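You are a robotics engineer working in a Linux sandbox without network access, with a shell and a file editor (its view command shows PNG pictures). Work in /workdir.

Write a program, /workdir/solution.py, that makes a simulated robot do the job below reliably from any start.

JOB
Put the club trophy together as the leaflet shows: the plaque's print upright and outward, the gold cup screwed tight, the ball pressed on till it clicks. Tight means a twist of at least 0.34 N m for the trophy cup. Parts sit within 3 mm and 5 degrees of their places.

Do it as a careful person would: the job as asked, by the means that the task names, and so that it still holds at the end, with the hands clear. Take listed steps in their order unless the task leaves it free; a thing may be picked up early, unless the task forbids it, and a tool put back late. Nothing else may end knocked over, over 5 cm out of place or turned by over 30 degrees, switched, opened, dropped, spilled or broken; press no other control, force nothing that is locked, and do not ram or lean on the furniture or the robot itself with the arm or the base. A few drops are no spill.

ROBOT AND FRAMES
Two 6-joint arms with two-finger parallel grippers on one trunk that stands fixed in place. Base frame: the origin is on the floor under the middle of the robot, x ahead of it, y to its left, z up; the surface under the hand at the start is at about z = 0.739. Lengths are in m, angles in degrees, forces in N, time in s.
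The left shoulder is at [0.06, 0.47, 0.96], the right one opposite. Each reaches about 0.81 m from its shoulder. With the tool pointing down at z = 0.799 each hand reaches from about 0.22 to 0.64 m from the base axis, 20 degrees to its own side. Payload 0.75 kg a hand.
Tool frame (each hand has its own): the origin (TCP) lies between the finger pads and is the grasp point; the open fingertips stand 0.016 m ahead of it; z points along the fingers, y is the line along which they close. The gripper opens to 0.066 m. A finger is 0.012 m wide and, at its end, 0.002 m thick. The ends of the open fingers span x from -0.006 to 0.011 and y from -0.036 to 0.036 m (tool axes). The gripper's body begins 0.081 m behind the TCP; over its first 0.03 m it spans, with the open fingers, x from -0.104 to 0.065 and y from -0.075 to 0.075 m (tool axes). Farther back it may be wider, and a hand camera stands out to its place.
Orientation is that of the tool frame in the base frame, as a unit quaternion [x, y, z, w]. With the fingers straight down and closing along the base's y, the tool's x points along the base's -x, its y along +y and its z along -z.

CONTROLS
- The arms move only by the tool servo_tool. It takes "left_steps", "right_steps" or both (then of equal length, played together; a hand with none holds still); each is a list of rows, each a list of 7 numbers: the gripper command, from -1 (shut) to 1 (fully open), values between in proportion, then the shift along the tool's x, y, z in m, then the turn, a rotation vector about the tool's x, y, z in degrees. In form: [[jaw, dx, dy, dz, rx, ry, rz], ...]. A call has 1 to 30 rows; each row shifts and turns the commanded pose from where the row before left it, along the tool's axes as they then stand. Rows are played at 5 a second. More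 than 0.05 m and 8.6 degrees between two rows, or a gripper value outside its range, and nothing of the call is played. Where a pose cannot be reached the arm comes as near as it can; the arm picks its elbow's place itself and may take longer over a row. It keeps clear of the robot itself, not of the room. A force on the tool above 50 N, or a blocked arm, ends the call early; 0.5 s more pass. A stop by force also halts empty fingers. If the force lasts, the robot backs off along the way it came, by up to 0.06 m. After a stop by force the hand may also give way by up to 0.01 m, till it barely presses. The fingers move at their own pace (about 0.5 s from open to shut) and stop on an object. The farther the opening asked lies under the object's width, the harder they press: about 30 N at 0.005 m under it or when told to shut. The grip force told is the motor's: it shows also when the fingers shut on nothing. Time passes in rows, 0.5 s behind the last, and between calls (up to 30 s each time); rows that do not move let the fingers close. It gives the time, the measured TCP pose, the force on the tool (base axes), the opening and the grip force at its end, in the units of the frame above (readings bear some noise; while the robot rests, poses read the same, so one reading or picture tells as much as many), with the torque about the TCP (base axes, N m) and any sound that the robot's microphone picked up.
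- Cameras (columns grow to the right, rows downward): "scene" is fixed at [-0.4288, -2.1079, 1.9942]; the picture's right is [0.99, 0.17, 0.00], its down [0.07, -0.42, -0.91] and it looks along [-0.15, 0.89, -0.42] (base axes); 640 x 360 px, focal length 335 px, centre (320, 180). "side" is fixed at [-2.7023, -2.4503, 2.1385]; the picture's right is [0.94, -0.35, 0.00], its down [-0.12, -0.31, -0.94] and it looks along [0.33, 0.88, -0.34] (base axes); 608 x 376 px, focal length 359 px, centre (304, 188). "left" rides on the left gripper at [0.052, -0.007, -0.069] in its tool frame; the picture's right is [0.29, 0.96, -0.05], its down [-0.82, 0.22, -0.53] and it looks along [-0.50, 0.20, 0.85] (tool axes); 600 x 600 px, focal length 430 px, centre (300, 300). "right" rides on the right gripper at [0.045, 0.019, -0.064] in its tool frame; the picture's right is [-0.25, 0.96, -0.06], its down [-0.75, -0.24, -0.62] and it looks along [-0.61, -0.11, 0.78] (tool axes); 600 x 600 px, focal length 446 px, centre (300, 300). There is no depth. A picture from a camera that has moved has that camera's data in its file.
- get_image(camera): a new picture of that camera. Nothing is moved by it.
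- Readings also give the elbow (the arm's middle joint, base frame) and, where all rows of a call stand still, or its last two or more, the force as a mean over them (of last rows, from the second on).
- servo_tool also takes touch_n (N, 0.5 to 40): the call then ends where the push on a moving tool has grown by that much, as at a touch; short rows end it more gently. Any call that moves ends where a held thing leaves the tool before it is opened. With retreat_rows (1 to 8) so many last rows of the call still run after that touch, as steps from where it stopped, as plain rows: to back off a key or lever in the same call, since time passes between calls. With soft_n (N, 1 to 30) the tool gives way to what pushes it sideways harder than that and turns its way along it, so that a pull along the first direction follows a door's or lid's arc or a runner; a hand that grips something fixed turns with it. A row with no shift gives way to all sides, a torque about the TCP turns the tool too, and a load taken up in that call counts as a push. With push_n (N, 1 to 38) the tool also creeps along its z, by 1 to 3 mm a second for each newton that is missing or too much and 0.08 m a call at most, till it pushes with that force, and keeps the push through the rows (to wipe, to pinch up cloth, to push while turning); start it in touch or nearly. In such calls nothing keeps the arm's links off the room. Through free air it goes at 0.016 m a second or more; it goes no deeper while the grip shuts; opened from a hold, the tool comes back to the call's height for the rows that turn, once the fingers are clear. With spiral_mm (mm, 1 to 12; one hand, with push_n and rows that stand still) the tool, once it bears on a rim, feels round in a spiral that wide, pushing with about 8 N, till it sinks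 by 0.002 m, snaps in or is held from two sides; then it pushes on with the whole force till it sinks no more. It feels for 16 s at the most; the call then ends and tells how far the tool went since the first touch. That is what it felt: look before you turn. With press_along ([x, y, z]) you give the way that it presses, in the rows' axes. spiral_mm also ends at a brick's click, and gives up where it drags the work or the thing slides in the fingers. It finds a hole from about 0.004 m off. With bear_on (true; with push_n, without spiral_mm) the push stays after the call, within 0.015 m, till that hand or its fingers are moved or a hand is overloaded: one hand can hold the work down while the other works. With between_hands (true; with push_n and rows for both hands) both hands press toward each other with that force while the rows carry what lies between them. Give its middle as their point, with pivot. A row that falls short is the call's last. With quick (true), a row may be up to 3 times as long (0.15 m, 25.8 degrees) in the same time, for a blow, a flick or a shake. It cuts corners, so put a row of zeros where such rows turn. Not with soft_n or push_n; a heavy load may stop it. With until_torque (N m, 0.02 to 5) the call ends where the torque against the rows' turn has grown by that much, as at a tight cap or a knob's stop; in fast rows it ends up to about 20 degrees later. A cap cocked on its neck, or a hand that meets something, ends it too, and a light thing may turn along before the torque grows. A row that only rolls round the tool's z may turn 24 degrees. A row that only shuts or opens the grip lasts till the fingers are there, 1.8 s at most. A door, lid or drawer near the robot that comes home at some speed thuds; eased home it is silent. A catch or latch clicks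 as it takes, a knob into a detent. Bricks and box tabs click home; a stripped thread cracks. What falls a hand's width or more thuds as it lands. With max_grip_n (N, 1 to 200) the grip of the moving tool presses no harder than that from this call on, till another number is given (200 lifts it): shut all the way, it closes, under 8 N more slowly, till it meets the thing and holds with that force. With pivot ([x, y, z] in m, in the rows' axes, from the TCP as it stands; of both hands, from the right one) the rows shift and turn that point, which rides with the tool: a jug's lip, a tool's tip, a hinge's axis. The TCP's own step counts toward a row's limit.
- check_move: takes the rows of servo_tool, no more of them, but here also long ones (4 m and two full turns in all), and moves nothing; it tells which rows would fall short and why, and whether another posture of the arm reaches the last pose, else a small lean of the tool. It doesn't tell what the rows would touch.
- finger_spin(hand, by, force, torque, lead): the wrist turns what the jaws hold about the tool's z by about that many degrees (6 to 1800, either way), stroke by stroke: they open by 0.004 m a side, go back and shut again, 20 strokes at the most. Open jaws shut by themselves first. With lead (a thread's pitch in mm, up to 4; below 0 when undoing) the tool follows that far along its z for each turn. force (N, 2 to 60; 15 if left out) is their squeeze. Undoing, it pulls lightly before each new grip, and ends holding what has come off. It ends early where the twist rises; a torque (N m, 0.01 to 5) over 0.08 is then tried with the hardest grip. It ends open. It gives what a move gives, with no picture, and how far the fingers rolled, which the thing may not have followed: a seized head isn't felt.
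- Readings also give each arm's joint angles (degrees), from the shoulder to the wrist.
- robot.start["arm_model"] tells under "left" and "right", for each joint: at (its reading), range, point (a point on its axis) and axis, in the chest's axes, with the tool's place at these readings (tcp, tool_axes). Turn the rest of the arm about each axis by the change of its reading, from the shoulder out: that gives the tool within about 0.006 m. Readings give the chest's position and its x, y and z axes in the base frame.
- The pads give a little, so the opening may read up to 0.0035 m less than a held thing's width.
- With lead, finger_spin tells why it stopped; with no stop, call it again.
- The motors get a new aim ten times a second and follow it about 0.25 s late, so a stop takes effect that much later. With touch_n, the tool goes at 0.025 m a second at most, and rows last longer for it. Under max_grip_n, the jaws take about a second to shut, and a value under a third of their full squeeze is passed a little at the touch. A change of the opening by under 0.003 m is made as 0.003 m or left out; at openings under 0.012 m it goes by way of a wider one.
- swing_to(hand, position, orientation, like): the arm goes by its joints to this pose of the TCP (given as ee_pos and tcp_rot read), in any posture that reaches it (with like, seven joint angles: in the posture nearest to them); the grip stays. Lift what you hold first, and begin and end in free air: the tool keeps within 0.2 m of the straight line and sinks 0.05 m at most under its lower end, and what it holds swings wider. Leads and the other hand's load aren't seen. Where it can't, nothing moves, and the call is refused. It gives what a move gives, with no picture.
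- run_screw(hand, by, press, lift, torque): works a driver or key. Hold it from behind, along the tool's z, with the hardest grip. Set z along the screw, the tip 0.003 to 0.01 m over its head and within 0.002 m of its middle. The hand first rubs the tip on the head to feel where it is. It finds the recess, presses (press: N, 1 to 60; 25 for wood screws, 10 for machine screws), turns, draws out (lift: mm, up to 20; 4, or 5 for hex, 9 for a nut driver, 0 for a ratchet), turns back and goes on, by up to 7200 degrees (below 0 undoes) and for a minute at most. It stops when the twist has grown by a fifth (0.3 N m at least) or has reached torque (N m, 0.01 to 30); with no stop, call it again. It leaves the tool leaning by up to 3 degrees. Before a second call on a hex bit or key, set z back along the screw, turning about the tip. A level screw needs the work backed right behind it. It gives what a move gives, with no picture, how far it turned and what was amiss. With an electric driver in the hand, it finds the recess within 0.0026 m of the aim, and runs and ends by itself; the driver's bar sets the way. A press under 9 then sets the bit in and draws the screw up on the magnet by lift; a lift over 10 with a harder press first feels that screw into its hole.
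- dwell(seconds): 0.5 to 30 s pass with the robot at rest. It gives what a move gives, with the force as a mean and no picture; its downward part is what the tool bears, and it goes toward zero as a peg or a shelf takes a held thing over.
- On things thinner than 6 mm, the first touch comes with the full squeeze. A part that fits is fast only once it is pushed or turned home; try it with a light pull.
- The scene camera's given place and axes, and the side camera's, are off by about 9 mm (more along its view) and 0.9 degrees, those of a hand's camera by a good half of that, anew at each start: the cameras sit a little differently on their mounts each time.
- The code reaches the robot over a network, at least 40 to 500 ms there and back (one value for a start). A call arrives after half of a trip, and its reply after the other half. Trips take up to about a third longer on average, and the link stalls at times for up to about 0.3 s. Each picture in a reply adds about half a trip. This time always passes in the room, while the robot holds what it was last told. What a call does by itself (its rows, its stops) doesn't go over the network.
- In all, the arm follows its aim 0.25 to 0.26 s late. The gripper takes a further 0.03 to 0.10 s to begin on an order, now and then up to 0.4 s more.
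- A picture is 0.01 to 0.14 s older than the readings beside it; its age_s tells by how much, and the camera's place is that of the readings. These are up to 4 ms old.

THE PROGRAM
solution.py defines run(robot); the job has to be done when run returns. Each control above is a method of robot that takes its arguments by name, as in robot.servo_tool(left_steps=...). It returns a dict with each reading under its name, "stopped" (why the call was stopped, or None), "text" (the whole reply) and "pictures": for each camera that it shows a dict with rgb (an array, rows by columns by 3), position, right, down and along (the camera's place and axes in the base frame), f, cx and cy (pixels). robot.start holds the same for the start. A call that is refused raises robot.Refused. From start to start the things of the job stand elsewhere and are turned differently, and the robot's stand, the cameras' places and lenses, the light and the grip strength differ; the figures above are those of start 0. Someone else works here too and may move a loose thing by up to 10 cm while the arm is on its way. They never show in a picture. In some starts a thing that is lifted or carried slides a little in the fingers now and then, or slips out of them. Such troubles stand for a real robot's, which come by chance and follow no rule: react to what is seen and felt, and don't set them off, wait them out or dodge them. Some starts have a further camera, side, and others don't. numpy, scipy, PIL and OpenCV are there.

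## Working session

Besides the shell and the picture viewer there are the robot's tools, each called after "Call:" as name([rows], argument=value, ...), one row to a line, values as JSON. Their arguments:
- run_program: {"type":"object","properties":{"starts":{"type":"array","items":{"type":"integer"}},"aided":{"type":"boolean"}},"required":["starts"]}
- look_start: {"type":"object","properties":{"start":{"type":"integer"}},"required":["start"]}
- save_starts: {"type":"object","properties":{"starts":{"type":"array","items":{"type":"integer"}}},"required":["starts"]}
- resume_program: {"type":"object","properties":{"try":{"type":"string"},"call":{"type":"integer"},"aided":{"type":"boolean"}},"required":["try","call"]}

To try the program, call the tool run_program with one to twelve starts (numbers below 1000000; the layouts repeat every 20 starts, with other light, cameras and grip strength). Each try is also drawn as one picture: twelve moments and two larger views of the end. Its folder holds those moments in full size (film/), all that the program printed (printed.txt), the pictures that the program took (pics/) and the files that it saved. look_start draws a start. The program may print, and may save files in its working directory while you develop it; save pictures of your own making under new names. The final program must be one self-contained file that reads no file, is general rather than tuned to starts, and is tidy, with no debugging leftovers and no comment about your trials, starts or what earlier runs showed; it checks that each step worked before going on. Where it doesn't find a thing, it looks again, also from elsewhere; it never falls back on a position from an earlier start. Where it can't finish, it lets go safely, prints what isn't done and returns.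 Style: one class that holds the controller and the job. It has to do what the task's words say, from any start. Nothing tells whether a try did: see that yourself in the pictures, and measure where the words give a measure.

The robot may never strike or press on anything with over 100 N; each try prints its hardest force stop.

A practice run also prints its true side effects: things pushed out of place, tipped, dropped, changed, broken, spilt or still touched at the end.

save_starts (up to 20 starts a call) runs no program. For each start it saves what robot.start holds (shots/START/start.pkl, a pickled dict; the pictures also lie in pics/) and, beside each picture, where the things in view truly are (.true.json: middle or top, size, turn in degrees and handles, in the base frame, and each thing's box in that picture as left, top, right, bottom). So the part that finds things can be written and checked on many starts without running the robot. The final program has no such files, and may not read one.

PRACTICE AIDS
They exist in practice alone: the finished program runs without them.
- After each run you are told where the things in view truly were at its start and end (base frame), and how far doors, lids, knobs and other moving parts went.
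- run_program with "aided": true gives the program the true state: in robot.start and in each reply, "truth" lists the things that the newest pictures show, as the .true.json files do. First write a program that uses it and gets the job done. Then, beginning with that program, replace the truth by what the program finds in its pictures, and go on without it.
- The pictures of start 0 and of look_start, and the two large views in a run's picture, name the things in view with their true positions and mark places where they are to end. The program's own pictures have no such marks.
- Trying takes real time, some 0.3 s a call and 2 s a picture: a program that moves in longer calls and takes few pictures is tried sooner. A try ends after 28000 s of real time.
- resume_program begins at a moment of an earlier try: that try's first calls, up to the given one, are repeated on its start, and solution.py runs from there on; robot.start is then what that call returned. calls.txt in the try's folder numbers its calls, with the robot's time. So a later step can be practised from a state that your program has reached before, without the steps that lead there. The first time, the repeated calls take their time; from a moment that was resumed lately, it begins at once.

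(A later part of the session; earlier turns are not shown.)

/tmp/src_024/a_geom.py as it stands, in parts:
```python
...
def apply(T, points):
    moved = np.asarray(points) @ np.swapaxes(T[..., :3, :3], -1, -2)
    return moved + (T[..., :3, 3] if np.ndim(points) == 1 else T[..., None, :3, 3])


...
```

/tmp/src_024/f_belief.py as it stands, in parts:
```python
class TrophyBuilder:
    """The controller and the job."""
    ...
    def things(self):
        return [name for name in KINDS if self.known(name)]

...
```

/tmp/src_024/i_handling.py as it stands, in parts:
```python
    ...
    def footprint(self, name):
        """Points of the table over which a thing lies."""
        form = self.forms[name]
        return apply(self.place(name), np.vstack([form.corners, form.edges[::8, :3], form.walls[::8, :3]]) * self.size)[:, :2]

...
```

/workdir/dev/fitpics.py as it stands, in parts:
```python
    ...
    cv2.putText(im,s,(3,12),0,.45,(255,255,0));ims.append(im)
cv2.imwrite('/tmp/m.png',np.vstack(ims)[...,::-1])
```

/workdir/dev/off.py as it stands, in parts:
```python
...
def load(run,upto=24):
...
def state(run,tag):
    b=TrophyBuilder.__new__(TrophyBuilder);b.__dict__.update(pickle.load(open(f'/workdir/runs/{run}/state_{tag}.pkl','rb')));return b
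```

```bash
cd /workdir && cat src/f_belief.py src/g_seeing.py
```

```text
class TrophyBuilder:
    """The controller and the job."""

    def __init__(self, robot):
        self.robot = robot
        self.reply = robot.start
        self.joints = {hand: read_joints(hand, self.reply) for hand in HANDS}
        self.aims, self.commanded = {}, {}
        self.jaws = dict.fromkeys(HANDS, FULL_GAP)
        self.lag_trim = {hand: np.zeros((2, 6)) for hand in HANDS}
        self.forms = {name: k.form for name, k in KINDS.items()}
        self.random = np.random.default_rng(1)
        self.calibrated = set()
        self.clues = []
        self.bench = None
        self.site, self.drags = None, 0
        self.widths = dict.fromkeys(HANDS, 0.0)
        self.clicked = False
        self.done = []

        blocks = {"size": (np.zeros(1), np.diag([0.05 ** 2])), "table": (np.array([0.739]), np.diag([0.008 ** 2]))}
        for hand in HANDS:
            mount = inv(forward(hand, self.joints[hand])) @ camera_pose(self.reply["pictures"][hand])
            blocks[hand, "zeros"] = np.zeros(6), np.diag(np.radians([1, 1.5, 2, 3, 3, 3]) ** 2)
            blocks[hand, "play"] = np.zeros(6), PLAY
            blocks[hand, "mount"] = mount, spread(4.5, 0.45)
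        blocks.update({name: (pose(), spread(0, 0)) for name in KINDS})
        ends = np.cumsum([len(c) for _, c in blocks.values()])
        self.slots = {key: slice(end - len(c), end) for (key, (_, c)), end in zip(blocks.items(), ends)}
        self.state = {key: value for key, (value, _) in blocks.items()}
        self.cov = block_diag(*[c for _, c in blocks.values()])
        self.parent = {}
        for hand in HANDS:
            self.assume(lambda: (self.tool(hand) - forward(hand, self.joints[hand]))[:3, 3], [7 * MM] * 3)

    # ------------------------------------------------------------ belief
    # One Kalman filter holds the kit's size, the table's height, the errors of both arms and cameras,
    # and the pose of each thing in its parent: the room, a hand or another thing.

    @property
    def size(self):
        return np.exp(self.state["size"][0])

    @property
    def table(self):
        return self.state["table"][0]

    def gap(self, hand):
        return self.reply[hand + "_finger_gap"]

    def known(self, name):
        return name in ("room", *HANDS) or (name in self.parent and self.known(self.parent[name]))

    def things(self):
        return [name for name in KINDS if self.known(name)]

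    def free_hands(self):
        return [hand for hand in HANDS if not self.held(hand)]

    def held(self, hand):
        return next((name for name, parent in self.parent.items() if parent == hand), None)

    def tool(self, hand, q=None):
        q = self.joints[hand] if q is None else q
        return forward(hand, q + self.state[hand, "zeros"]) @ nudged(pose(), self.state[hand, "play"])

    def solve(self, hand, T):
        """The readings at which the tool truly is at T."""
        return inverse(hand, T @ inv(nudged(pose(), self.state[hand, "play"]))) - self.state[hand, "zeros"]

    def place(self, name):
        if name == "room":
            return pose()
        return self.tool(name) if name in HANDS else self.place(self.parent[name]) @ self.state[name]

    def middle(self, name):
        return apply(self.place(name), self.forms[name].middle * self.size)

    def sensitivity(self, function):
        """The value of a function of the belief, and its derivative by the state."""
        here = function()
        H = np.zeros((len(offset(here, here)), len(self.cov)))

        def slope(key, step):
            kept, self.state[key] = self.state[key], nudged(self.state[key], 1e-4 * step)
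            there, self.state[key] = function(), kept
            return offset(there, here) / 1e-4

        for key, slot in self.slots.items():
            n = slot.stop - slot.start
            if slope(key, np.sqrt(np.arange(n) + 2)).any():
                H[:, slot] = np.transpose([slope(key, step) for step in np.eye(n)])
        return here, H

    def fuse(self, H, information, gradient):
        cross = self.cov @ H.T
        gain = cross @ inv(np.eye(len(H)) + information @ H @ cross)
        self.cov = self.cov - gain @ information @ cross.T
        self.cov = (self.cov + self.cov.T) / 2
        step = gain @ gradient
        self.state = {key: nudged(self.state[key], step[slot]) for key, slot in self.slots.items()}

    def assume(self, function, deviations):
        """Takes in that a function of the belief is zero, within the deviations."""
        miss, H = self.sensitivity(function)
        information = np.diag(np.power(deviations, -2.0))
        self.fuse(H, information, -information @ miss)

    def loosen(self, name, covariance, pivot=None):
        """Allows that a thing has moved; the covariance is given at pivot, a pose in its parent, or at the thing."""
        T = self.state[name]
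        pivot = T if pivot is None else pivot
        B = block_diag(pivot[:3, :3], pivot[:3, :3])
        B[:3, 3:] = np.cross(pivot[:3, :3].T, (T - pivot)[:3, 3]).T
        self.cov[self.slots[name], self.slots[name]] += B @ covariance @ B.T

    def suppose(self, name, T, covariance, parent="room"):
        self.state[name], self.parent[name] = T, parent
        self.cov[self.slots[name]] = self.cov[:, self.slots[name]] = 0
        self.loosen(name, covariance, pose(p=T[:3, 3]))

    def attach(self, name, parent):
        self.state[name], H = self.sensitivity(lambda: inv(self.place(parent)) @ self.place(name))
        self.parent[name] = parent
        change = np.eye(len(self.cov))
        change[self.slots[name]] = H
        self.cov = change @ self.cov @ change.T

    def assume_resting(self, name, rest):
        """Takes in that a thing lies on the table as in rest, whatever its place and heading."""
        def miss():
            T = self.place(name)
            return np.r_[T[2, 3] - self.table - rest[2, 3] * self.size, T[:2, :3] @ rest[2, :3]]

        lean = dict(ball=90, plaque=2).get(name, 0.15 if rest[2, 2] > 0.99 else 2)
        self.assume(miss, [(2 if name == "plaque" and rest[2, 2] > 0.99 else 0.4) * MM, lean * DEG, lean * DEG])

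    def belief(self):
        return copy.deepcopy((self.state, self.cov, self.parent))

    def believe(self, belief):
        self.state, self.cov, self.parent = copy.deepcopy(belief)

    def note(self, reply):
        """Takes in a reply. The play of an arm is forgotten as it moves."""
        self.reply = reply
        self.clicked |= "cup" in self.done and any(sound in str(reply.get("heard")) for sound in ("snap", "click"))
        for hand in HANDS:
            q, slot = read_joints(hand, reply), self.slots[hand, "play"]
            kept = np.exp(-np.sqrt(norm(q - self.joints[hand]) / 1.5))
            self.joints[hand] = q
            self.state[hand, "play"] = kept * self.state[hand, "play"]
            self.cov[slot] *= kept
            self.cov[:, slot] *= kept
            self.cov[slot, slot] += (1 - kept ** 2) * PLAY
    # ------------------------------------------------------------ seeing

    def photograph(self, hand, picture=None):
        view = prepare(picture or self.robot.get_image(camera=hand)["pictures"][hand])
        view.hand, view.joints = hand, dict(self.joints)
        view.grippers = {h: gripper_shape(self.gap(h), whole=h != hand) for h in HANDS}
        if hand not in self.calibrated and self.gap(hand) > 0.06:
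            self.calibrate_camera(view)
        return view

    def camera(self, view):
        return self.tool(view.hand, view.joints[view.hand]) @ self.state[view.hand, "mount"]

    def in_view(self, view, T):
        """The pose in the camera's frame at which a nominal shape looks as the true thing does at T."""
        return scaled(inv(self.camera(view)) @ T, 1 / self.size)

    def screens(self, view, name):
        """The shapes that may hide a thing, with their poses in the view."""
        shrink = pose(np.eye(3) / self.size) @ inv(self.camera(view))
        others = [(view.grippers[hand], shrink @ self.tool(hand, view.joints[hand])) for hand in HANDS] + [(DECK, shrink)]
        others += [(self.forms[other], self.in_view(view, self.place(other))) for other in self.things() if other != name]
        target = apply(shrink, self.middle(name))

        def extent(form, middle):
            return np.arcsin(form.radius / norm(middle)) if form.radius < norm(middle) else np.pi

        return [(form, T) for form, T in others if angle(apply(T, form.middle), target)
                < extent(form, apply(T, form.middle)) + extent(self.forms[name], target) + 0.05]

    def calibrate_camera(self, view):
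        """Finds where the camera sits from the fingertips in its picture."""
        expected, H = self.sensitivity(lambda: inv(self.state[view.hand, "mount"]))
        fit = locate(view, fingertip_shape(self.gap(view.hand)), expected, 1.3 * H @ self.cov @ H.T, tries=48)
        if fit and fit.support > 0.7:
            self.fuse(H, *testimony(fit, expected, spread(0.4, 0.2)))
            self.calibrated.add(view.hand)

    def unsettle(self, name, amount=1.0):
        """Allows for the moves that a thing can make unnoticed where it is."""
        if self.parent[name] in HANDS:
            self.loosen(name, amount ** 2 * spread((4, 0.5, 5), (2, 8, 4)), PADS)
        elif self.parent[name] != "room":
            self.loosen(name, amount ** 2 * spread((1.5, 1.5, 4), 3))
        else:
            lean = 20 if name == "ball" else 3 if name == "plaque" or KINDS[name] is CUE else 0.1
            self.loosen(name, amount ** 2 * spread((5, 5, 0.1), (lean, lean, max(lean, 5))), pose(p=self.state[name][:3, 3]))

    def measure(self, view, name, stale=False):
        """Fits a thing to a picture and takes the fit in. Gives the share of the thing that was seen,
        or, negative, the share that should have been seen and wasn't."""
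        form, screens = self.forms[name], self.screens(view, name)
        expected, H = self.sensitivity(lambda: self.in_view(view, self.place(name)))
        samples = trace(view, form, expected, screens)
        if samples.share < 0.15 or len(samples.index) < 25:
            return 0.0
        kept = self.cov.copy()
        self.unsettle(name)
        wide, self.cov = H @ self.cov @ H.T + spread(1.5, 1), kept
        tight = H @ self.cov @ H.T
        fits = []
        for covariance, tries in ((tight + wide / 16, 6), (wide, 30)):
            fit = locate(view, form, expected, covariance, screens, tries)
            fits += [fit] if fit and convincing(fit, KINDS[name].support, not stale) else []
            if fits and fit and fit.support > KINDS[name].support + 0.1:
                break
        if not fits:
            return -samples.share
        fit = max(fits, key=merit)
        peg = fit.supports[fit.samples.pieces == 1]
        if name == "ball" and self.parent[name] != "cup" and len(peg) > 30 and peg.mean() < 0.3:
            self.forms[name] = GLOBE
        noise = spread(0.15, 0.3) + (stale or name in ("rack", "stand")) * spread(0.8, 0.3)
        information, gradient = testimony(fit, expected, noise)
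        relief = [gradient @ c @ inv(np.eye(6) + information @ c) @ gradient for c in (tight, wide)]
        if relief[1] - relief[0] > 30:
            self.unsettle(name)
            self.cov[self.slots[view.hand, "play"], self.slots[view.hand, "play"]] += PLAY
        self.fuse(H, information, gradient)
        return fit.share

    def look(self, hand, *names):
        """Takes a picture and measures the named things in it."""
        view = self.photograph(hand)
        view.seen = {name: self.measure(view, name) for name in names if self.known(name)}
        return view

    def sightings(self, view, name, rests):
        """Scores and poses of where a picture may show a thing that lies on the table in one of the rests."""
        form, camera, found = self.forms[name], self.camera(view), []
        rests = shift(z=self.table) @ scaled(rests, self.size)
        colour = cv2.blur(view.maps[KINDS[name].colours].max(0), (2, 2))
        away = cv2.distanceTransform((colour < 0.4).astype(np.uint8), cv2.DIST_L2, 3)
        fingers = [(view.grippers[view.hand], pose(np.eye(3) / self.size) @ inv(self.state[view.hand, "mount"]))]

        def along(ray, rest):
            ray, middle = camera[:3, :3] @ unit(ray), apply(rest, form.middle * self.size)
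            return shift(*(camera[:3, 3] - middle + ray * (middle[2] - camera[2, 3]) / min(ray[2], -0.01))[:2]) @ rest

        def slid(T, reach, screens=()):
            score, moved = slide(view, form, scaled(inv(camera) @ T, 1 / self.size), reach, screens)
            return score, along(apply(moved, form.middle), T)

        for v, u in itertools.product(*[range(50, n, 100) for n in view.rgb.shape[:2]]):
            ray = np.r_[((u, v) - view.centre) / view.f, 1]
            distance = norm((along(ray, rests[0]) - camera)[:3, 3])
            if distance < 0.65 and away[v // 2, u // 2] < 35 + 0.25 * view.f * form.radius / distance:
                best = sorted((slid(along(ray, rest), 56) for rest in rests), key=lambda s: -s[0])
                found += [slid(T, 10, fingers) for _, T in best[:4]]
        return found

    def search(self, name, views, rests):
        """Looks for a thing all over these pictures. It counts as found if more than one of them shows it;
        a single one gives a clue."""
        self.parent.pop(name, None)
        found = sorted(((score, T, view) for view in views for score, T in self.sightings(view, name, rests)),
                       key=lambda s: -s[0])
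        before, tried, best = self.belief(), [], (0.5, self.belief())
        for _, T, source in found:
            if any(norm(offset(T, other) / np.repeat([0.03, 0.4], 3)) < 1 for other in tried):
                continue
            tried.append(T)
            self.suppose(name, T, spread(20, 6))
            self.assume_resting(name, scaled(shift(z=-self.table) @ T, 1 / self.size))
            evidence = self.measure(source, name, stale=True)
            if evidence > 0:
                evidence += sum(self.measure(view, name, stale=True) for view in views if view is not source)
            if evidence > best[0]:
                best = evidence, self.belief()
            self.believe(before)
            if evidence > 1.7 or len(tried) == 8:
                break
        self.believe(best[1])
        if name in self.parent and best[0] < 1.1:
            self.clues.append(self.middle(name))
            self.believe(before)
        return name in self.parent

    def vantage(self, hand, points, distances, elevations, ignore, earlier, side):
        """The cost and the tool pose of the best view of the points that differs from the earlier views
        and lies towards the vector side."""
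        focus, eye = points.mean(0), self.state[hand, "mount"][:3, 3]
        grid = np.array(list(itertools.product(range(0, 360, 20), elevations, distances)))
        cameras = shift(*focus) @ about_z(grid[:, 0]) @ about_y(90 + grid[:, 1]) @ shift(z=-grid[:, 2])
        tools = cameras[:, None] @ about_z(np.arange(0, 360, 30)) @ inv(pose(rot_between(EZ, unit(0.04 * EZ - eye)), eye))
        cost = self.effort(hand, [tools], margin=0.05, tips=1)
        cost += 0.15 * np.nan_to_num(norm(self.solve(hand, tools) - self.joints[hand], axis=-1))
        cost += (np.abs(grid[:, 1:] - grid[0, 1:]) @ (1 / 40, 6))[:, None]
        cost += (norm(side) + cameras[:, :3, 2] @ side)[:, None]
        screens = [(self.forms[name], self.place(name) @ pose(self.size * np.eye(3)))
                   for name in self.things() if name not in ignore]
        screens += [(gripper_shape(self.gap(OTHER[hand]), whole=True), self.tool(OTHER[hand])), (DECK, pose())]
        for i in np.flatnonzero(np.isfinite(cost).any(1)):
            eye = cameras[i, :3, 3]
            cost[i] += 5 * np.any([hidden(form, apply(inv(T), eye), apply(inv(T), points)) for form, T in screens], 0).mean()
            cost[i] += sum(2 * (unit(self.camera(view)[:3, 3] - focus) @ unit(eye - focus)) ** 4 for view in earlier)
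        best = np.unravel_index(cost.argmin(), cost.shape)
        return cost[best], tools[best]

    def go_and_see(self, points, distances, elevations, ignore=(), earlier=(), side=(0, 0, 0)):
        """Takes the best placed free hand to a good view of the points, and names it."""
        options = {hand: self.vantage(hand, points, distances, elevations, ignore, earlier, side)
                   for hand in self.free_hands()}
        hand = min(options, key=lambda h: options[h][0])
        if not np.isfinite(options[hand][0]):
            raise RuntimeError("no camera can get a view")
        self.travel(hand, options[hand][1])
        self.set_jaws(hand, FULL_GAP)
        return hand

    def corners(self, name):
        corners = self.forms[name].corners
        return apply(self.place(name), corners[::len(corners) // 30 + 1] * self.size)

    def inspect(self, name, earlier=(), elevations=(55, 40, 70, 85), side=(0, 0, 0)):
        """Has a close look at a thing, and at the base if it sits on that."""
        distances = 0.1 + 1.7 * self.forms[name].radius + np.array([0.02, 0.07, 0.13, 0.2])
        hand = self.go_and_see(self.corners(name), distances, elevations, [name], earlier, side)
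        return self.look(hand, *self.bearers(name), name)

    def bearers(self, name):
        parent = self.parent[name]
        return self.bearers(parent) + [parent] if parent in KINDS else []

    def survey(self, jitter):
        """Pictures of the whole work place from above."""
        views = []
        for hand in HANDS:
            self.park(hand)
        for hand in self.free_hands():
            self.set_jaws(hand, FULL_GAP)
            views.append(self.photograph(hand))
            for x, y, heading, lean in STATIONS + jitter * self.random.uniform(-1, 1, STATIONS.shape) * (0.03, 0.05, 30, 10):
                T = shift(x, -SENSE[hand] * y, self.table + 0.31) @ about_z(SENSE[hand] * heading) @ about_y(180 + lean)
                if self.effort(hand, [T[None]], margin=0.03, tips=1) < 3:
                    self.travel(hand, T)
                    views.append(self.photograph(hand))
            self.park(hand)
        return views

    def confirm(self, name, views, T, covariance, parent="room"):
        """Whether the pictures show a thing at about T in parent; if not, it stays unknown."""
        self.parent.pop(name, None)
        before = self.belief()
        self.suppose(name, T, covariance, parent)
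        if sum(self.measure(view, name, stale=True) for view in views) < 0.9:
            self.believe(before)
        return name in self.parent

    def find_in_holder(self, name, views):
        holder, slots = HOLDERS[name]
        for slot in scaled(np.array(slots), MM * self.size) if holder in self.parent else ():
            taken = any(norm((self.place(other) - self.place(holder) @ slot)[:3, 3]) < 0.02
                        for other in HOLDERS if other in self.parent and other != name)
            if not taken and self.confirm(name, views, slot, spread((4, 4, 1), 2), holder):
                self.attach(name, "room")
                return True
        return False

    def identify(self, name, views):
        """Looks for a thing in the pictures: in its holder or seat, standing on the table, or fallen over."""
        kind, seat = KINDS[name], SEATS.get(name)
        plain = self.forms[name] = dict(ball=GLOBE, plaque=BLANK).get(name, kind.form)
        if name in HOLDERS and self.find_in_holder(name, views):
            return
        if self.done and seat and self.known(seat.host):
            if self.confirm(name, views, scaled(seat.pose @ shift(z=seat.proud), self.size), spread(4, 4), seat.host):
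                return
        guises = dict(plaque=[kind.form], stand=[stand_shape(filled=True), plain]).get(name, [plain])
        for self.forms[name], rests in itertools.product(guises, (kind.rests, kind.fallen)):
            if rests is not None and self.search(name, views, rests):
                break
        self.forms[name] = plain

    def look_round(self, point):
        """Pictures of the table round a point, from high above."""
        views, around = [], np.r_[point[:2], self.table + 0.02] + directions(20) * (0.09, 0.09, 0)
        for _ in range(3):
            views.append(self.photograph(self.go_and_see(around, (0.33, 0.4), (70, 60, 82), (), views)))
        return views

    def find_missing(self):
        """Finds what is missing. Looks in turn where there are clues and over the whole table, from new places each time."""
        for attempt in itertools.count():
            clues, self.clues = self.clues, []
            if all(self.known(name) for name in (("base", *SEATS) if self.done else KINDS)):
                return
            if attempt == 7:
                raise LookupError("can't find the " + " or the ".join(name for name in KINDS if name not in self.parent))
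            views = self.survey(jitter=attempt > 1) if attempt % 2 else sum(map(self.look_round, clues[:3]), [])
            for name in self.things():
                if self.parent[name] == "room" and sum(self.measure(view, name, stale=True) for view in views) < -1.2:
                    del self.parent[name]
            for name in KINDS:
                if views and name not in self.parent:
                    self.identify(name, views)
            if self.bench is None and self.known("rack"):
                self.bench = inv(self.place("rack"))

    def find_peg(self):
        """Finds which way the ball's peg points."""
        parent = self.parent["ball"]
        ways = [rot_between(-EZ, way) for way in directions(260) if way[2] > -0.5 or parent in HANDS]
        scores, views = np.zeros(len(ways)), []
        while len(views) < 2 or scores.max() < 0.25:
            if len(views) == 5:
                raise RuntimeError("the ball's peg doesn't show")
            view = self.inspect("ball", views)
            self.require(view, "ball")
            views.append(view)
            screens = self.screens(view, "ball")
            for i, R in enumerate(ways):
                T = self.in_view(view, pose(R, self.place("ball")[:3, 3]))
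                cover = screens + [(GLOBE, T)]
                scores[i] += trace(view, PEG, T, cover).share * (slide(view, PEG, T, 1, cover)[0] - 0.8)
        self.forms["ball"] = KINDS["ball"].form
        self.suppose("ball", pose(ways[scores.argmax()], self.place("ball")[:3, 3]), spread(2, 12))
        for view in views:
            self.measure(view, "ball", stale=view is not views[-1])
        self.attach("ball", parent)

    def read_print(self, view):
        """Turns the believed plaque so that its print is where the view shows it."""
        self.require(view, "plaque")
        T = self.in_view(view, self.place("plaque"))
        printed, balance = lettering(view, T, self.screens(view, "plaque"))
        if printed is not None and printed != (inv(T)[1, 3] < 0):
            self.state["plaque"] = self.state["plaque"] @ BACK_TO_FRONT
        if printed and abs(balance) > 0.025:
            self.forms["plaque"] = KINDS["plaque"].form
            if balance < 0:
                self.state["plaque"] = self.state["plaque"] @ UPSIDE_DOWN
                self.unsettle("plaque", 0.2)

    def require(self, view, name):
        """Gives a thing up for lost if it should have shown in the view and didn't."""
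        if view.seen[name] < -0.3:
            self.lose(name)

    def forget(self, name):
        self.clues = [self.middle(name)]
        del self.parent[name]

    def lose(self, name):
        self.forget(name)
        raise RuntimeError(f"the {name} isn't where it was")
```

```bash
cd /workdir && cat dev/build.py dev/rec.py dev/full.py dev/ed.py dev/dry.py dev/off.py dev/t_screw.py dev/sum.py; nproc; free -g
```

```text
# build.py [suffix files...] -> solution.py
import sys,glob
parts=[open(f).read().rstrip('\n') for f in sorted(glob.glob('/workdir/src/*.py'))+sys.argv[1:]]
out=parts[0]
for p in parts[1:]: out+=('\n\n' if p.startswith('    ') else '\n\n\n')+p
open('/workdir/solution.py','w').write(out+'\n');compile(out,'solution.py','exec');print(out.count('\n')+1,'lines')
import pickle,time,traceback,os
np.set_printoptions(precision=2,suppress=True,linewidth=220)
cv2.setNumThreads(1)
LOG=open('log.txt','w')
def log(*a): print(*a,file=LOG,flush=True)
class Recorder:
    def __init__(s,robot):
        s.r=robot;s.start=robot.start;s.Refused=robot.Refused;s.n=0;s.f=open('replies.pkl','wb');s.save('start',{},s.start);s.truth={}
    def save(s,name,kw,r):
        r=dict(r);r['pictures']={c:{k:v for k,v in p.items() if k!='rgb'} for c,p in r['pictures'].items()}
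        pickle.dump((name,kw,r),s.f);s.f.flush()
    def __getattr__(s,name):
        def call(**kw):
            r=getattr(s.r,name)(**kw);s.n+=1;s.save(name,kw,r)
            extra=[l for l in r['text'].split('\n') if l and not l.startswith(('t:','left_','right_','chest','head','left joints','right joints','stops so far'))]
            if extra and name!='get_image': log('  >>',s.n,name,str(extra)[:230])
            return r
        return call
def fmt(d): return '[%s | %s]'%(' '.join('%.1f'%x for x in d[:3]/MM),' '.join('%.1f'%x for x in d[3:]/DEG))
class Dev(TrophyBuilder):
    fits=[]
    def rel(s,n):
        T=inv(s.goal(n))@s.place(n);d=offset(T,pose())
        if n!='plaque': d[3:]=np.cross(EZ,T[:3,2])
        d[:2]=apply(T,SEATS[n].tip*s.size*EZ)[:2]
        return fmt(d)
    def look(s,hand,*names):
        s.txt='';v=super().look(hand,*names);n=s.held('left') or s.held('right')
        log(s.robot.n,'look',hand,s.txt,(n+' '+s.rel(n)) if n in SEATS and SEATS[n].host in s.parent else '');return v
    def measure(s,view,name,stale=False):
        global LAST
        LAST=[];s.uns=0;a=s.in_view(view,s.place(name));r=super().measure(view,name,stale);b=s.in_view(view,s.place(name))
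        if r and not stale:
            f=max([f for f in LAST if f],key=merit,default=None);m=s.forms[name].middle
            s.txt=getattr(s,'txt','')+' %s(%.1f s%.2f d%.1f%s)'%(name[:3],r,f.support if f else 0,norm(apply(a,m)-apply(b,m))/MM,'!'*(s.uns-1))
            if f: pickle.dump((s.robot.n,name,r,imaged(view,f.samples,f.pose)[0].astype('f4'),f.supports.astype('f2'),f.support,f.colours),FITS);FITS.flush()
        return r
    def unsettle(s,*a): s.uns=getattr(s,'uns',0)+1;return super().unsettle(*a)
    def settle(s,hand,T,tip,tol):
        n=s.robot.n;e=lambda:fmt(offset(inv(T@tip)@s.tool(hand)@tip,pose()));a=e();super().settle(hand,T,tip,tol)
        if s.robot.n>n: log(s.robot.n,' settle',s.robot.n-n,a,'->',e())
    def glide(s,hand,T,*a,**k):
        super().glide(hand,T,*a,**k);n=s.held(hand)
        log(s.robot.n,' glide',fmt(offset(s.tool(hand),T)),'F',s.reply[hand+'_contact_force'],'gap %.1f'%(s.gap(hand)/MM),s.rel(n) if n in SEATS and SEATS[n].host in s.parent else '')
FITS=open('fits.pkl','wb');LAST=[];_locate=locate
def locate(*a,**k):
    f=_locate(*a,**k);LAST.append(f);return f
def _wrap(m):
    def f(s,*a,**k):
        x=[v for v in a if isinstance(v,str)]
        if m=='pick': x+=[a[1].hand,'cost %.1f tilt %.0f'%(s.handling(a[1].hand,a[0],s.place(a[0]),a[1].grip[None],a[1].width)[0][0],angle(a[1].grip[:3,2],-EZ)/DEG),(a[1].grip@PADS)[:3,3].round(3)*1e3,'at',s.middle(a[0]).round(3)*1e3,'up %.2f'%s.place(a[0])[2,2]]
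        if m=='drag': x+=[s.rod()[:2,3],s.site]
        log(s.robot.n,'==',m,*x,'t %.0f cpu %.0f'%(s.reply['t'],time.process_time()))
        try: r=getattr(TrophyBuilder,m)(s,*a,**k)
        except Exception as e:
            if not hasattr(e,'told'): log(s.robot.n,'XX',m,repr(e),'<',*[f.name for f in traceback.extract_tb(e.__traceback__)[2:] if f.name!='f']);e.told=1
            raise
        if m=='seated': log(s.robot.n,'== seated?',a[0],r,s.rel(a[0]))
        if m=='identify': log(s.robot.n,'== found?',a[0],s.parent.get(a[0]),*([s.middle(a[0]).round(3)*1e3,s.place(a[0])[:3,2]] if s.known(a[0]) else []))
        return r
    return f
for _m in 'survey identify find_peg pick insert release put_down screw press drag hand_over show_print read_print seated'.split():
    if hasattr(TrophyBuilder,_m): setattr(Dev,_m,_wrap(_m))
def _twist(s,h):
    t=TrophyBuilder.twist(s,h);t>.15 and log(s.robot.n,' twist %.2f q6 %.1f'%(t,s.joints[h][5]/DEG),s.reply[h+'_contact_force'],'z %.1f'%(s.tool(h)[2,3]/MM));return t
Dev.twist=_twist
def _adv(s,n):
    keep(s,str(s.robot.n))
    try: TrophyBuilder.advance(s,n)
    except (KeyError,IndexError) as e: log(traceback.format_exc());raise ValueError(e)
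    except Exception as e:
        if not hasattr(e,'told'): log(s.robot.n,'XX',repr(e),'<',*[f.name for f in traceback.extract_tb(e.__traceback__)[2:] if f.name!='f'])
        raise
Dev.advance=_adv
_let=lettering
def lettering(*a):
    r=_let(*a);log('== lettering',r);return r
START=int(os.getcwd().split('start')[-1].split('_')[0])
def seed(robot):
    import sys;sys.path.insert(0,'/workdir/dev');src=open('/workdir/dev/replay.py').read();exec(src[src.index('def true_world'):],globals())
    b=Dev(Recorder(robot))
    for h in HANDS: b.photograph(h,robot.start['pictures'][h]);b.anchor(h)
    s,tz,W=true_world(START)
    b.assume(lambda:np.array([b.size-s,b.table-tz]),[.01,.002])
    for n in KINDS:
        b.suppose(n,W[n],spread((3,3,1.5),(.3,.3,1)))
        if KINDS[n].rests is not None: b.assume_resting(n,KINDS[n].rests[0])
    if b.place('rack')[0,1]<0: b.state['rack']=b.state['rack']@about_z(180)
    b.forms['ball']=GLOBE
    for h in HANDS: b.park(h)
    return b
def keep(b,tag):
    pickle.dump({k:v for k,v in b.__dict__.items() if k!='robot'},open('state_%s.pkl'%tag,'wb'))
def revive(robot,run,tag):
    b=Dev.__new__(Dev);b.__dict__.update(pickle.load(open('/workdir/runs/%s_start%d/state_%s.pkl'%(run,START,tag),'rb')));b.robot=Recorder(robot);return b
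def run(robot):
    b=Dev(Recorder(robot));b.build();log('== END',b.done);keep(b,'end')
import glob
def sub(a,b):
    hits=[f for f in glob.glob('/workdir/src/*.py') if a in open(f).read()]
    assert len(hits)==1 and open(hits[0]).read().count(a)==1,(hits,a[:70])
    s=open(hits[0]).read();open(hits[0],'w').write(s.replace(a,b))
def method(name,text):
    """replace a whole def"""
    import re
    for f in glob.glob('/workdir/src/*.py'):
        s=open(f).read();m=re.search(r'^( *)def %s\('%name,s,re.M)
        if m:
            e=re.compile(r'\n\n+(?= {0,%d}\S)'%len(m.group(1))).search(s,m.end())
            end=e.start() if e else len(s.rstrip('\n'))
            open(f,'w').write(s[:m.start()]+text.strip('\n')+s[end:] if text else s[:m.start()]+(s[e.end():] if e else ''));return
    raise KeyError(name)
# kinematic dry run of the planning: dry.py starts...
exec(open('/workdir/dev/off.py').read())
import traceback
def random_world(st):
    g=np.random.default_rng(st);k=g.uniform(.95,1.08);tz=.739
    bx=g.uniform(-.38,-.17)
    R=inv(shift(np.clip(bx+g.normal(0,.06),-.35,-.18),g.uniform(-.54,-.38),-tz)@about_z(g.uniform(83,97)))
    W=dict(rack=pose(),stand=shift(-.03,-.13),plaque=shift(-.03,-.13,.005*k));W['first cue']=shift(-.055*k,0,.005*k);W['second cue']=shift(0,0,.005*k)
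    while 1:
        W['base']=shift(bx,g.uniform(-.13,0))@about_z(g.uniform(0,360));c=apply(W['base'],KINDS['base'].form.corners*k)
        if c[:,0].max()<-.09 and c[:,1].max()<.075: break
    for n,r,lo,hi,gap in (('column',.02,(-.62,-.19),(-.13,.03),.04),('disc',.027,(-.62,-.19),(-.13,.03),.04),('cup',.026,(-.62,-.19),(-.13,.03),.04),('ball',.017,(-.15,-.19),(.15,.06),.003)):
        while 1:
            p=np.r_[g.uniform(lo,hi),.017]
            if all(k*distance_to(KINDS[o].form,apply(inv(T),p[None])/k,1)[0]>r*k+(.04 if o=='base' else gap) for o,T in W.items()): break
        W[n]=shift(p[0],p[1],.017*k*(n=='ball'))
    return k,tz,{n:R@T for n,T in W.items()}
class Sim(TrophyBuilder):
    def __init__(s,st):
        d=pickle.load(open(f'/workdir/shots/{st%40}/start.pkl','rb'));super().__init__(Record(start=d,Refused=ZeroDivisionError));s.o=[];s.rng=np.random.default_rng(st)
        k,tz,W=true_world(st%40) if st<1000 else random_world(st);s.state['size']=np.log([k]);s.state['table']=np.array([tz])
        for n in KINDS: s.suppose(n,W[n],spread(1,1))
        s.bench=inv(W['rack']);s.forms['ball']=GLOBE;s.forms['plaque']=BLANK
        s.aims=dict(s.joints)
        for h in HANDS: s.park(h)
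    def photograph(s,h,p=None): return Record(hand=h,joints=dict(s.joints))
    def measure(s,*a,**k): return 1.
    def anchor(s,h): pass
    def command(s,*a): pass
    def assume(s,*a): pass
    def follow(s,h,path,force=None,**k):
        if not np.isfinite(path).all(): raise RuntimeError('nan path')
        s.joints[h]=np.array(path[-1]);s.aims[h]=s.joints[h];s.reply['t']+=1
        if s.jaws[h]: s.reply[h+'_finger_gap']=s.jaws[h]
        return bool(k)
    def set_jaws(s,h,g): s.jaws[h]=g;s.reply[h+'_finger_gap']=g or s.widths[h]*s.size
    def find_peg(s):
        v=s.inspect('ball');s.inspect('ball',[v]);s.forms['ball']=KINDS['ball'].form
        if not any('peg' in x for x in s.o): s.state['ball'][:3,:3]=(about_z(s.rng.uniform(0,360))@about_y(70 if any('peg' in x for x in s.o) else __import__('ds').truth(s.st%20)['ball']['tilt']))[:3,:3];s.o.append('peg%.1f'%-s.state['ball'][2,2])
    def read_print(s,v): s.forms['plaque']=KINDS['plaque'].form
    def twist(s,h): return 1
    def screw(s): super().screw();s.state['cup']=scaled(SEATS['cup'].pose,s.size)
    def press(s): s.clicked=True;super().press();s.state['ball']=scaled(SEATS['ball'].pose,s.size)
    def pick(s,n,p): s.o.append('%s:%s%.1f'%(n[:3],p.hand[0],s.handling(p.hand,n,s.place(n),p.grip[None],p.width)[0][0]+100*(p.width==41*MM)));super().pick(n,p)
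    def insert(s,h,n):
        s.o.append('>%.1f'%s.leaving(h,n,s.goal(n),True)[0]);super().insert(h,n);s.state[n]=scaled(SEATS[n].pose@shift(z=SEATS[n].proud),s.size)
    def put_down(s,h,n): s.o.append('DOWN');super().put_down(h,n);s.state[n][2,3]+=.003
    def hand_over(s,h,n): s.o.append('OVER');super().hand_over(h,n)
    def drag(s): s.o.append('drag%.0f%s'%(norm(s.site-s.rod()[:2,3])/MM,s.site));super().drag()
    def advance(s,n):
        try: super().advance(n)
        except RuntimeError as e:
            s.o.append('XX %s <%s>'%(e,' '.join(f.name for f in traceback.extract_tb(e.__traceback__)[2:])));pickle.dump({k:v for k,v in s.__dict__.items() if k!='robot'},open('/tmp/dry%d.pkl'%s.st,'wb'));raise StopIteration
def dry(st):
    b=Sim(st);b.st=st;t=time.time()
    try:
        for n in ['base',*SEATS]: b.accomplish(n)
    except StopIteration: pass
    return '%d %.0fs '%(st,time.time()-t)+' '.join(b.o)
if __name__=='__main__':
    import multiprocessing as mp
    for r in mp.Pool(int(__import__('os').environ.get('N',2))).imap(dry,map(int,sys.argv[1:])): print(r,flush=True)
# offline survey: B,views=load(run)
exec(open('/workdir/dev/replay.py').read())
def load(run,upto=24):
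    R=replies(run);_,_,st=next(R)
    b=TrophyBuilder(Record(start=st));views=[]
    for h in HANDS: b.photograph(h,st['pictures'][h])
    for i,(n,kw,r) in enumerate(R):
        if i+1>upto: break
        if n=='get_image': v=b.photograph(kw['camera'],r['pictures'][kw['camera']]);v.n=i+1;views.append(v)
        else: b.note(r)
    return b,views
def state(run,tag):
    b=TrophyBuilder.__new__(TrophyBuilder);b.__dict__.update(pickle.load(open(f'/workdir/runs/{run}/state_{tag}.pkl','rb')));return b
def run(robot):
    global AMPLE_TWIST
    AMPLE_TWIST=3
    import glob
    tag={10:'224',0:'212'}.get(START)
    b=revive(robot,'020',tag);b.commanded={}
    b.lag_trim={h:np.zeros((2,6)) for h in HANDS}
    for h in HANDS: b.anchor(h)
    _t=b.tighten
    def roll(h,d,n):
        for _ in range(n):
            b.command(h,[b.aims[h]+np.eye(6)[5]*SENSE[h]*d*DEG]);log(b.robot.n,'R',d,'tw %.2f q6 %.2f aim %.2f'%(TrophyBuilder.twist(b,h),b.joints[h][5]/DEG,b.aims[h][5]/DEG),b.reply[h+'_contact_force'],b.reply[OTHER[h]+'_contact_force'],(b.tool(OTHER[h])[:3,3]/MM).round(1),'z %.1f'%(b.tool(h)[2,3]/MM))
    def tighten(h):
        log('steady',b.steady(OTHER[h]));b.lean(h,2)
        b.robot.get_image(camera='scene');b.robot.get_image(camera=OTHER[h])
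        roll(h,1,12);roll(h,0,3);roll(h,-.4,12);roll(h,.4,12);roll(h,3,3)
        b.robot.get_image(camera=OTHER[h])
        o=OTHER[h];b.glide(o,shift(z=7*MM)@b.tool(o),2*MM,TOUCH);b.glide(o,b.tool(o)@shift(z=-.05));return 1
    b.tighten=tighten
    b.secure('cup')
# sum.py run...: one compact digest per run
import sys,re,glob
for r in sys.argv[1:]:
  for d in sorted(glob.glob(f'/workdir/runs/{r}*'),key=lambda s:int(s.split('start')[-1])):
    L=open(d+'/log.txt').read().split('\n');o=[];tw=[];looks=0;neg=0
    for l in L:
        w=l.split()
        if len(w)<3: continue
        if w[1]=='twist': tw.append(float(w[2]))
        if w[1]=='look': neg+=len(re.findall(r'\(-\d',l))
        if w[1]=='XX':
            e='XX%s:%s'%(w[0],re.search(r'\(["\'](.*?)["\']\)|$',l).group(1))
            if e[:70]!=o[-1]: o.append(e[:70])
        if w[1]=='settle' and int(w[2])>=9: o.append('S'+w[0])
        if w[0]=='>>' and re.search('thud|crack',l): o.append('thud'+w[1])
        if w[1]!='==': continue
        if w[2]=='insert': t0=int(w[0])
        if w[2]=='release' and 'room' not in l: o.append('%s/%d'%(w[4][:3],int(w[0])-t0))
        if w[2] in('drag','put_down','hand_over','show_print','survey','screw','press'): o.append(w[2]+(':'+w[4][:3] if w[2]=='put_down' else ''))
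        if w[2]=='seated?':
            v=[float(x) for x in re.findall(r'-?\d+\.\d',l)];o.append('(%s%.1f,%.1f,%.0f)'%('' if 'True' in l else 'NO%s '%w[0],(v[0]**2+v[1]**2)**.5,v[2],(v[3]**2+v[4]**2)**.5))
    print(d.split('/')[-1],' '.join(o).replace(' (','('),'tw',max(tw,default=0),'neg',neg)
2
               total        used        free      shared  buff/cache   available
Mem:               3           0           2           0           0           3
Swap:              0           0           0
```

```bash
cd /workdir && python dev/build.py && grep -c XX /tmp/dry.txt; wc -l /tmp/dry.txt
```

```text
1980 lines
11
88 /tmp/dry.txt
```

Call:
run_program(starts=[46])

```text
start 46: the program ran to its end; ended at 1193 s after 589 calls; force stops 0; side effects: none; picture: runs/025_start46/film.png
truly, at the start (base frame, m): trophy base middle [0.365, -0.009, 0.801], turned 13.0 degrees; model cue middle [0.398, -0.183, 0.831], turned -94.0 degrees; model cue middle [0.394, -0.24, 0.831], turned -94.0 degrees; trophy column middle [0.362, 0.287, 0.769], turned 54.0 degrees; marble disc middle [0.234, 0.086, 0.744], turned -3.0 degrees; plaque middle [0.266, -0.202, 0.769], turned -94.0 degrees; trophy cup middle [0.249, 0.202, 0.769], turned 119.0 degrees; wiring chart middle [0.582, -0.217, 0.873], turned 86.0 degrees; trophy leaflet middle [0.626, 0.228, 0.873], turned -95.0 degrees
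truly, at the end (base frame, m): trophy base middle [0.311, -0.007, 0.801], turned 3.0 degrees; model cue middle [0.297, 0.026, 0.864], turned -177.0 degrees; model cue middle [0.32, 0.045, 0.864], turned -70.0 degrees; trophy column middle [0.311, -0.017, 0.81], turned 0.0 degrees; marble disc middle [0.312, -0.017, 0.848], turned -139.0 degrees; plaque middle [0.313, -0.068, 0.769], turned 3.0 degrees; trophy cup middle [0.311, -0.017, 0.885], turned 141.0 degrees; ball finial middle [0.311, -0.018, 0.929], turned -89.0 degrees; polisher leaflet middle [0.564, -0.553, 0.873], turned -4.0 degrees; wiring chart middle [0.582, -0.217, 0.873], turned 86.0 degrees
disc: no hand can take the disc
cup: the cup isn't where it was
The trophy is put together.
```

View /workdir/runs/025_start46/film.png

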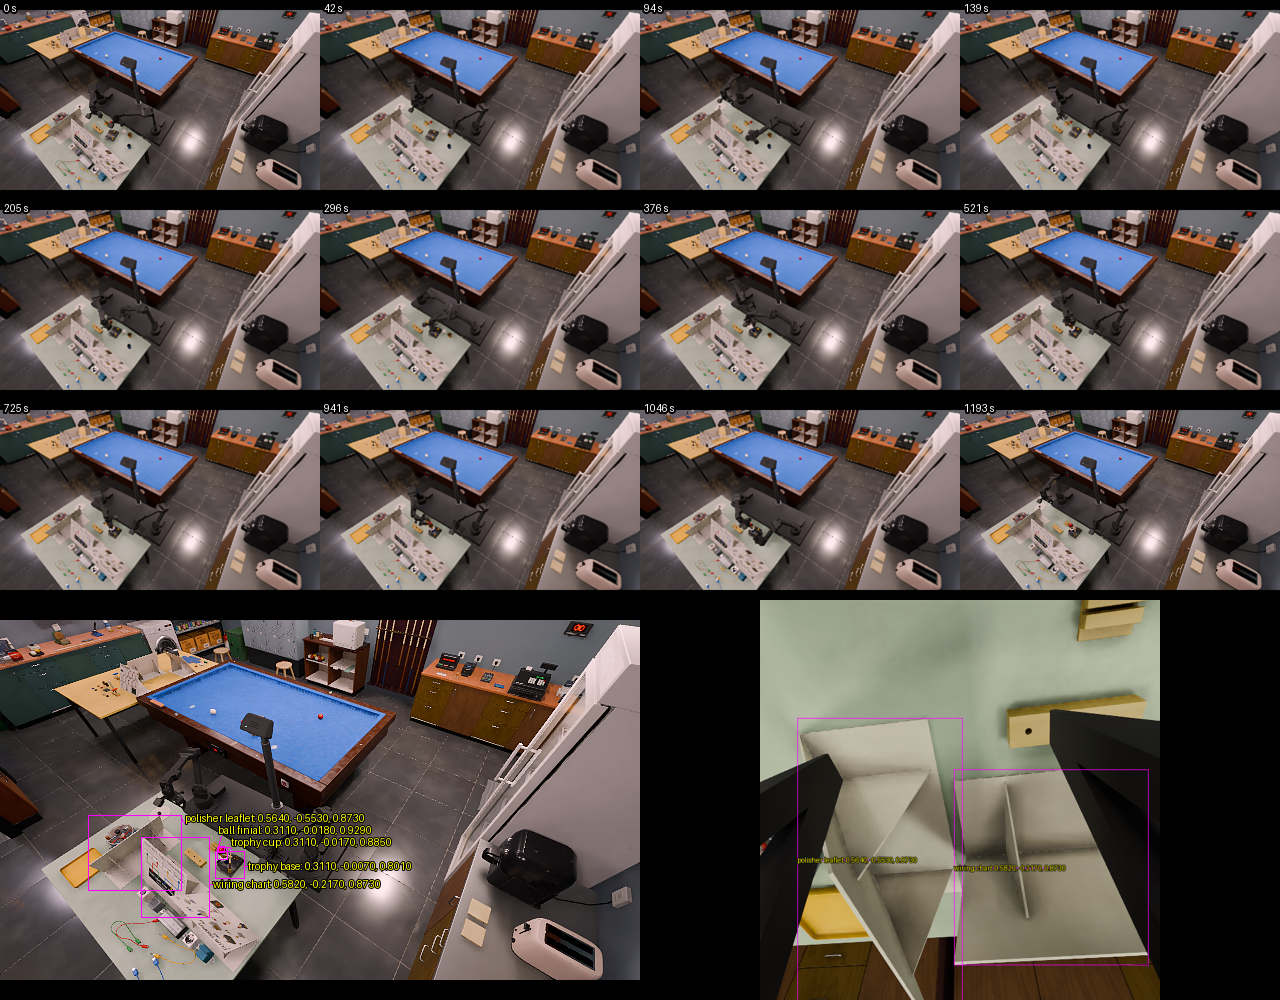

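```bash
cd /workdir; ls runs/025_start46; cat runs/025_start46/calls.txt | awk 'NR>=130 && NR<=140'; ls runs/025_start46/pics | wc -l
```

```text
calls.txt
film
film.png
pics
printed.txt
solution.py
130 292.1 s get_image
131 293.9 s servo_tool
132 294.1 s get_image
133 296.0 s servo_tool
134 298.5 s servo_tool
135 302.6 s servo_tool
136 304.3 s servo_tool
137 304.4 s get_image
138 308.2 s servo_tool
139 308.4 s get_image
140 312.6 s servo_tool
260
```

```bash
cd /workdir && pkill -f dry.py; grep XX /tmp/dry.txt | cut -c1-200; cat > dev/plan.py <<'EOF'
# plan.py out state... : top views of believed states
exec(open('/workdir/dev/off.py').read())
def loadstate(p):
    b=TrophyBuilder.__new__(TrophyBuilder);b.__dict__.update(pickle.load(open(p if '/' in p else '/tmp/dry%s.pkl'%p,'rb')));return b
def plan(b,label=''):
    im=np.full((330,640,3),255,np.uint8);P=lambda p:np.int32(np.c_[320-np.array(p)[:,1]*620,330-(np.array(p)[:,0]-.12)*620])
    cv2.fillPoly(im,[P([(0,-1),(.187,-1),(.187,1),(0,1)])],(200,200,200))
    B=inv(b.bench)
    cv2.polylines(im,[P(apply(B,[(-.713,.5,0),(-.713,-.25,0),(.6,-.25,0)]))],0,(0,150,0),1)
    cv2.polylines(im,[P(apply(B,[(-.9,.08,0),(.195,.08,0),(.195,-.035,0),(.6,-.035,0)]))],0,(150,0,150),1)
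    for n in b.things():
        f=b.footprint(n);cv2.polylines(im,[P(f[ConvexHull(f).vertices])],1,dict(ball=(0,0,255),column=(255,0,0),cup=(0,170,220)).get(n,(0,0,0)),1)
    cv2.putText(im,label,(5,20),0,.6,(0,0,0));return im
if __name__=='__main__':
    ims=[plan(loadstate(p),p[-28:]) for p in sys.argv[1:]]
    if len(ims)%2: ims.append(ims[0]*0)
    cv2.imwrite('/tmp/m.png',np.vstack([np.hstack(ims[i:i+2]) for i in range(0,len(ims),2)]))
EOF
python dev/plan.py runs/024_start14/state_105.pkl 1001 1010 1044 1087 1007 1021 1031
```

```text
1001 6s drag119[ 0.31 -0.05] pla:r0.0 >1.1 col:l0.0 >0.1 XX no hand can take the disc <fetch>
1007 13s drag144[ 0.37 -0.05] pla:r0.0 >2.0 col:l0.1 >0.1 dis:l0.1 >0.1 cup:l0.1 >0.1 peg0.5 XX no hand can take the ball <fetch>
1010 29s pla:r2.9 >2.2 col:l0.1 >0.1 XX no hand can take the disc <fetch>
1021 12s drag244[ 0.39 -0.07] pla:r0.0 >1.2 col:l0.1 >0.1 dis:l0.1 >0.3 cup:l0.1 >0.1 peg0.5 XX no hand can take the ball <fetch>
1031 12s drag70[0.31 0.03] pla:r0.0 >0.9 col:l0.0 >0.0 dis:l0.2 >0.1 cup:l0.1 >0.1 peg-0.4 XX no hand can take the ball <fetch>
1034 14s drag35[0.29 0.05] pla:r0.9 >0.5 col:l0.0 >0.0 dis:r0.0 >0.0 cup:l0.0 >0.0 peg0.5 XX no hand can take the ball <fetch>
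1036 10s drag60[0.38 0.06] pla:r0.0 >1.3 col:l0.0 >0.0 dis:l0.0 >0.0 cup:l0.0 >0.0 peg-0.4 XX no hand can take the ball <fetch>
1044 6s drag62[ 0.31 -0.05] pla:r0.5 >1.6 col:l0.0 >0.0 XX no hand can take the disc <fetch>
1056 13s drag84[ 0.34 -0.06] pla:r0.0 >0.6 col:l0.1 >0.1 dis:l0.1 >0.1 cup:l0.1 >0.1 peg-0.4 XX no hand can take the ball <fetch>
1057 10s drag92[ 0.38 -0.08] pla:r0.0 >1.6 col:r0.0 >0.0 dis:l0.1 >0.1 cup:l0.1 >0.1 peg-0.4 XX no hand can take the ball <fetch>
1087 2s col:r0.0 DOWN dis:r0.0 DOWN XX there is no place to set the disc down <put_down put_down relay>
1110 12s cup:l0.1 DOWN drag117[ 0.41 -0.1 ] pla:r0.0 >1.1 col:l0.2 >0.2 dis:r0.0 >0.0 cup:l0.2 >0.2 peg0.5 XX no hand can take the ball <fetch>
1115 17s col:l0.0 DOWN drag156[ 0.38 -0.02] pla:r0.0 >1.8 col:l0.0 >0.2 dis:l0.0 >0.0 cup:l0.1 >0.1 peg0.5 bal:r0.6 >3.2 XX the left arm can't reach <secure press press come_from_above approach travel
1119 10s drag49[ 0.37 -0.07] pla:r0.0 >0.9 col:l0.1 >0.3 dis:r0.1 >0.1 cup:l0.1 >0.1 peg0.5 XX no hand can take the ball <fetch>
```

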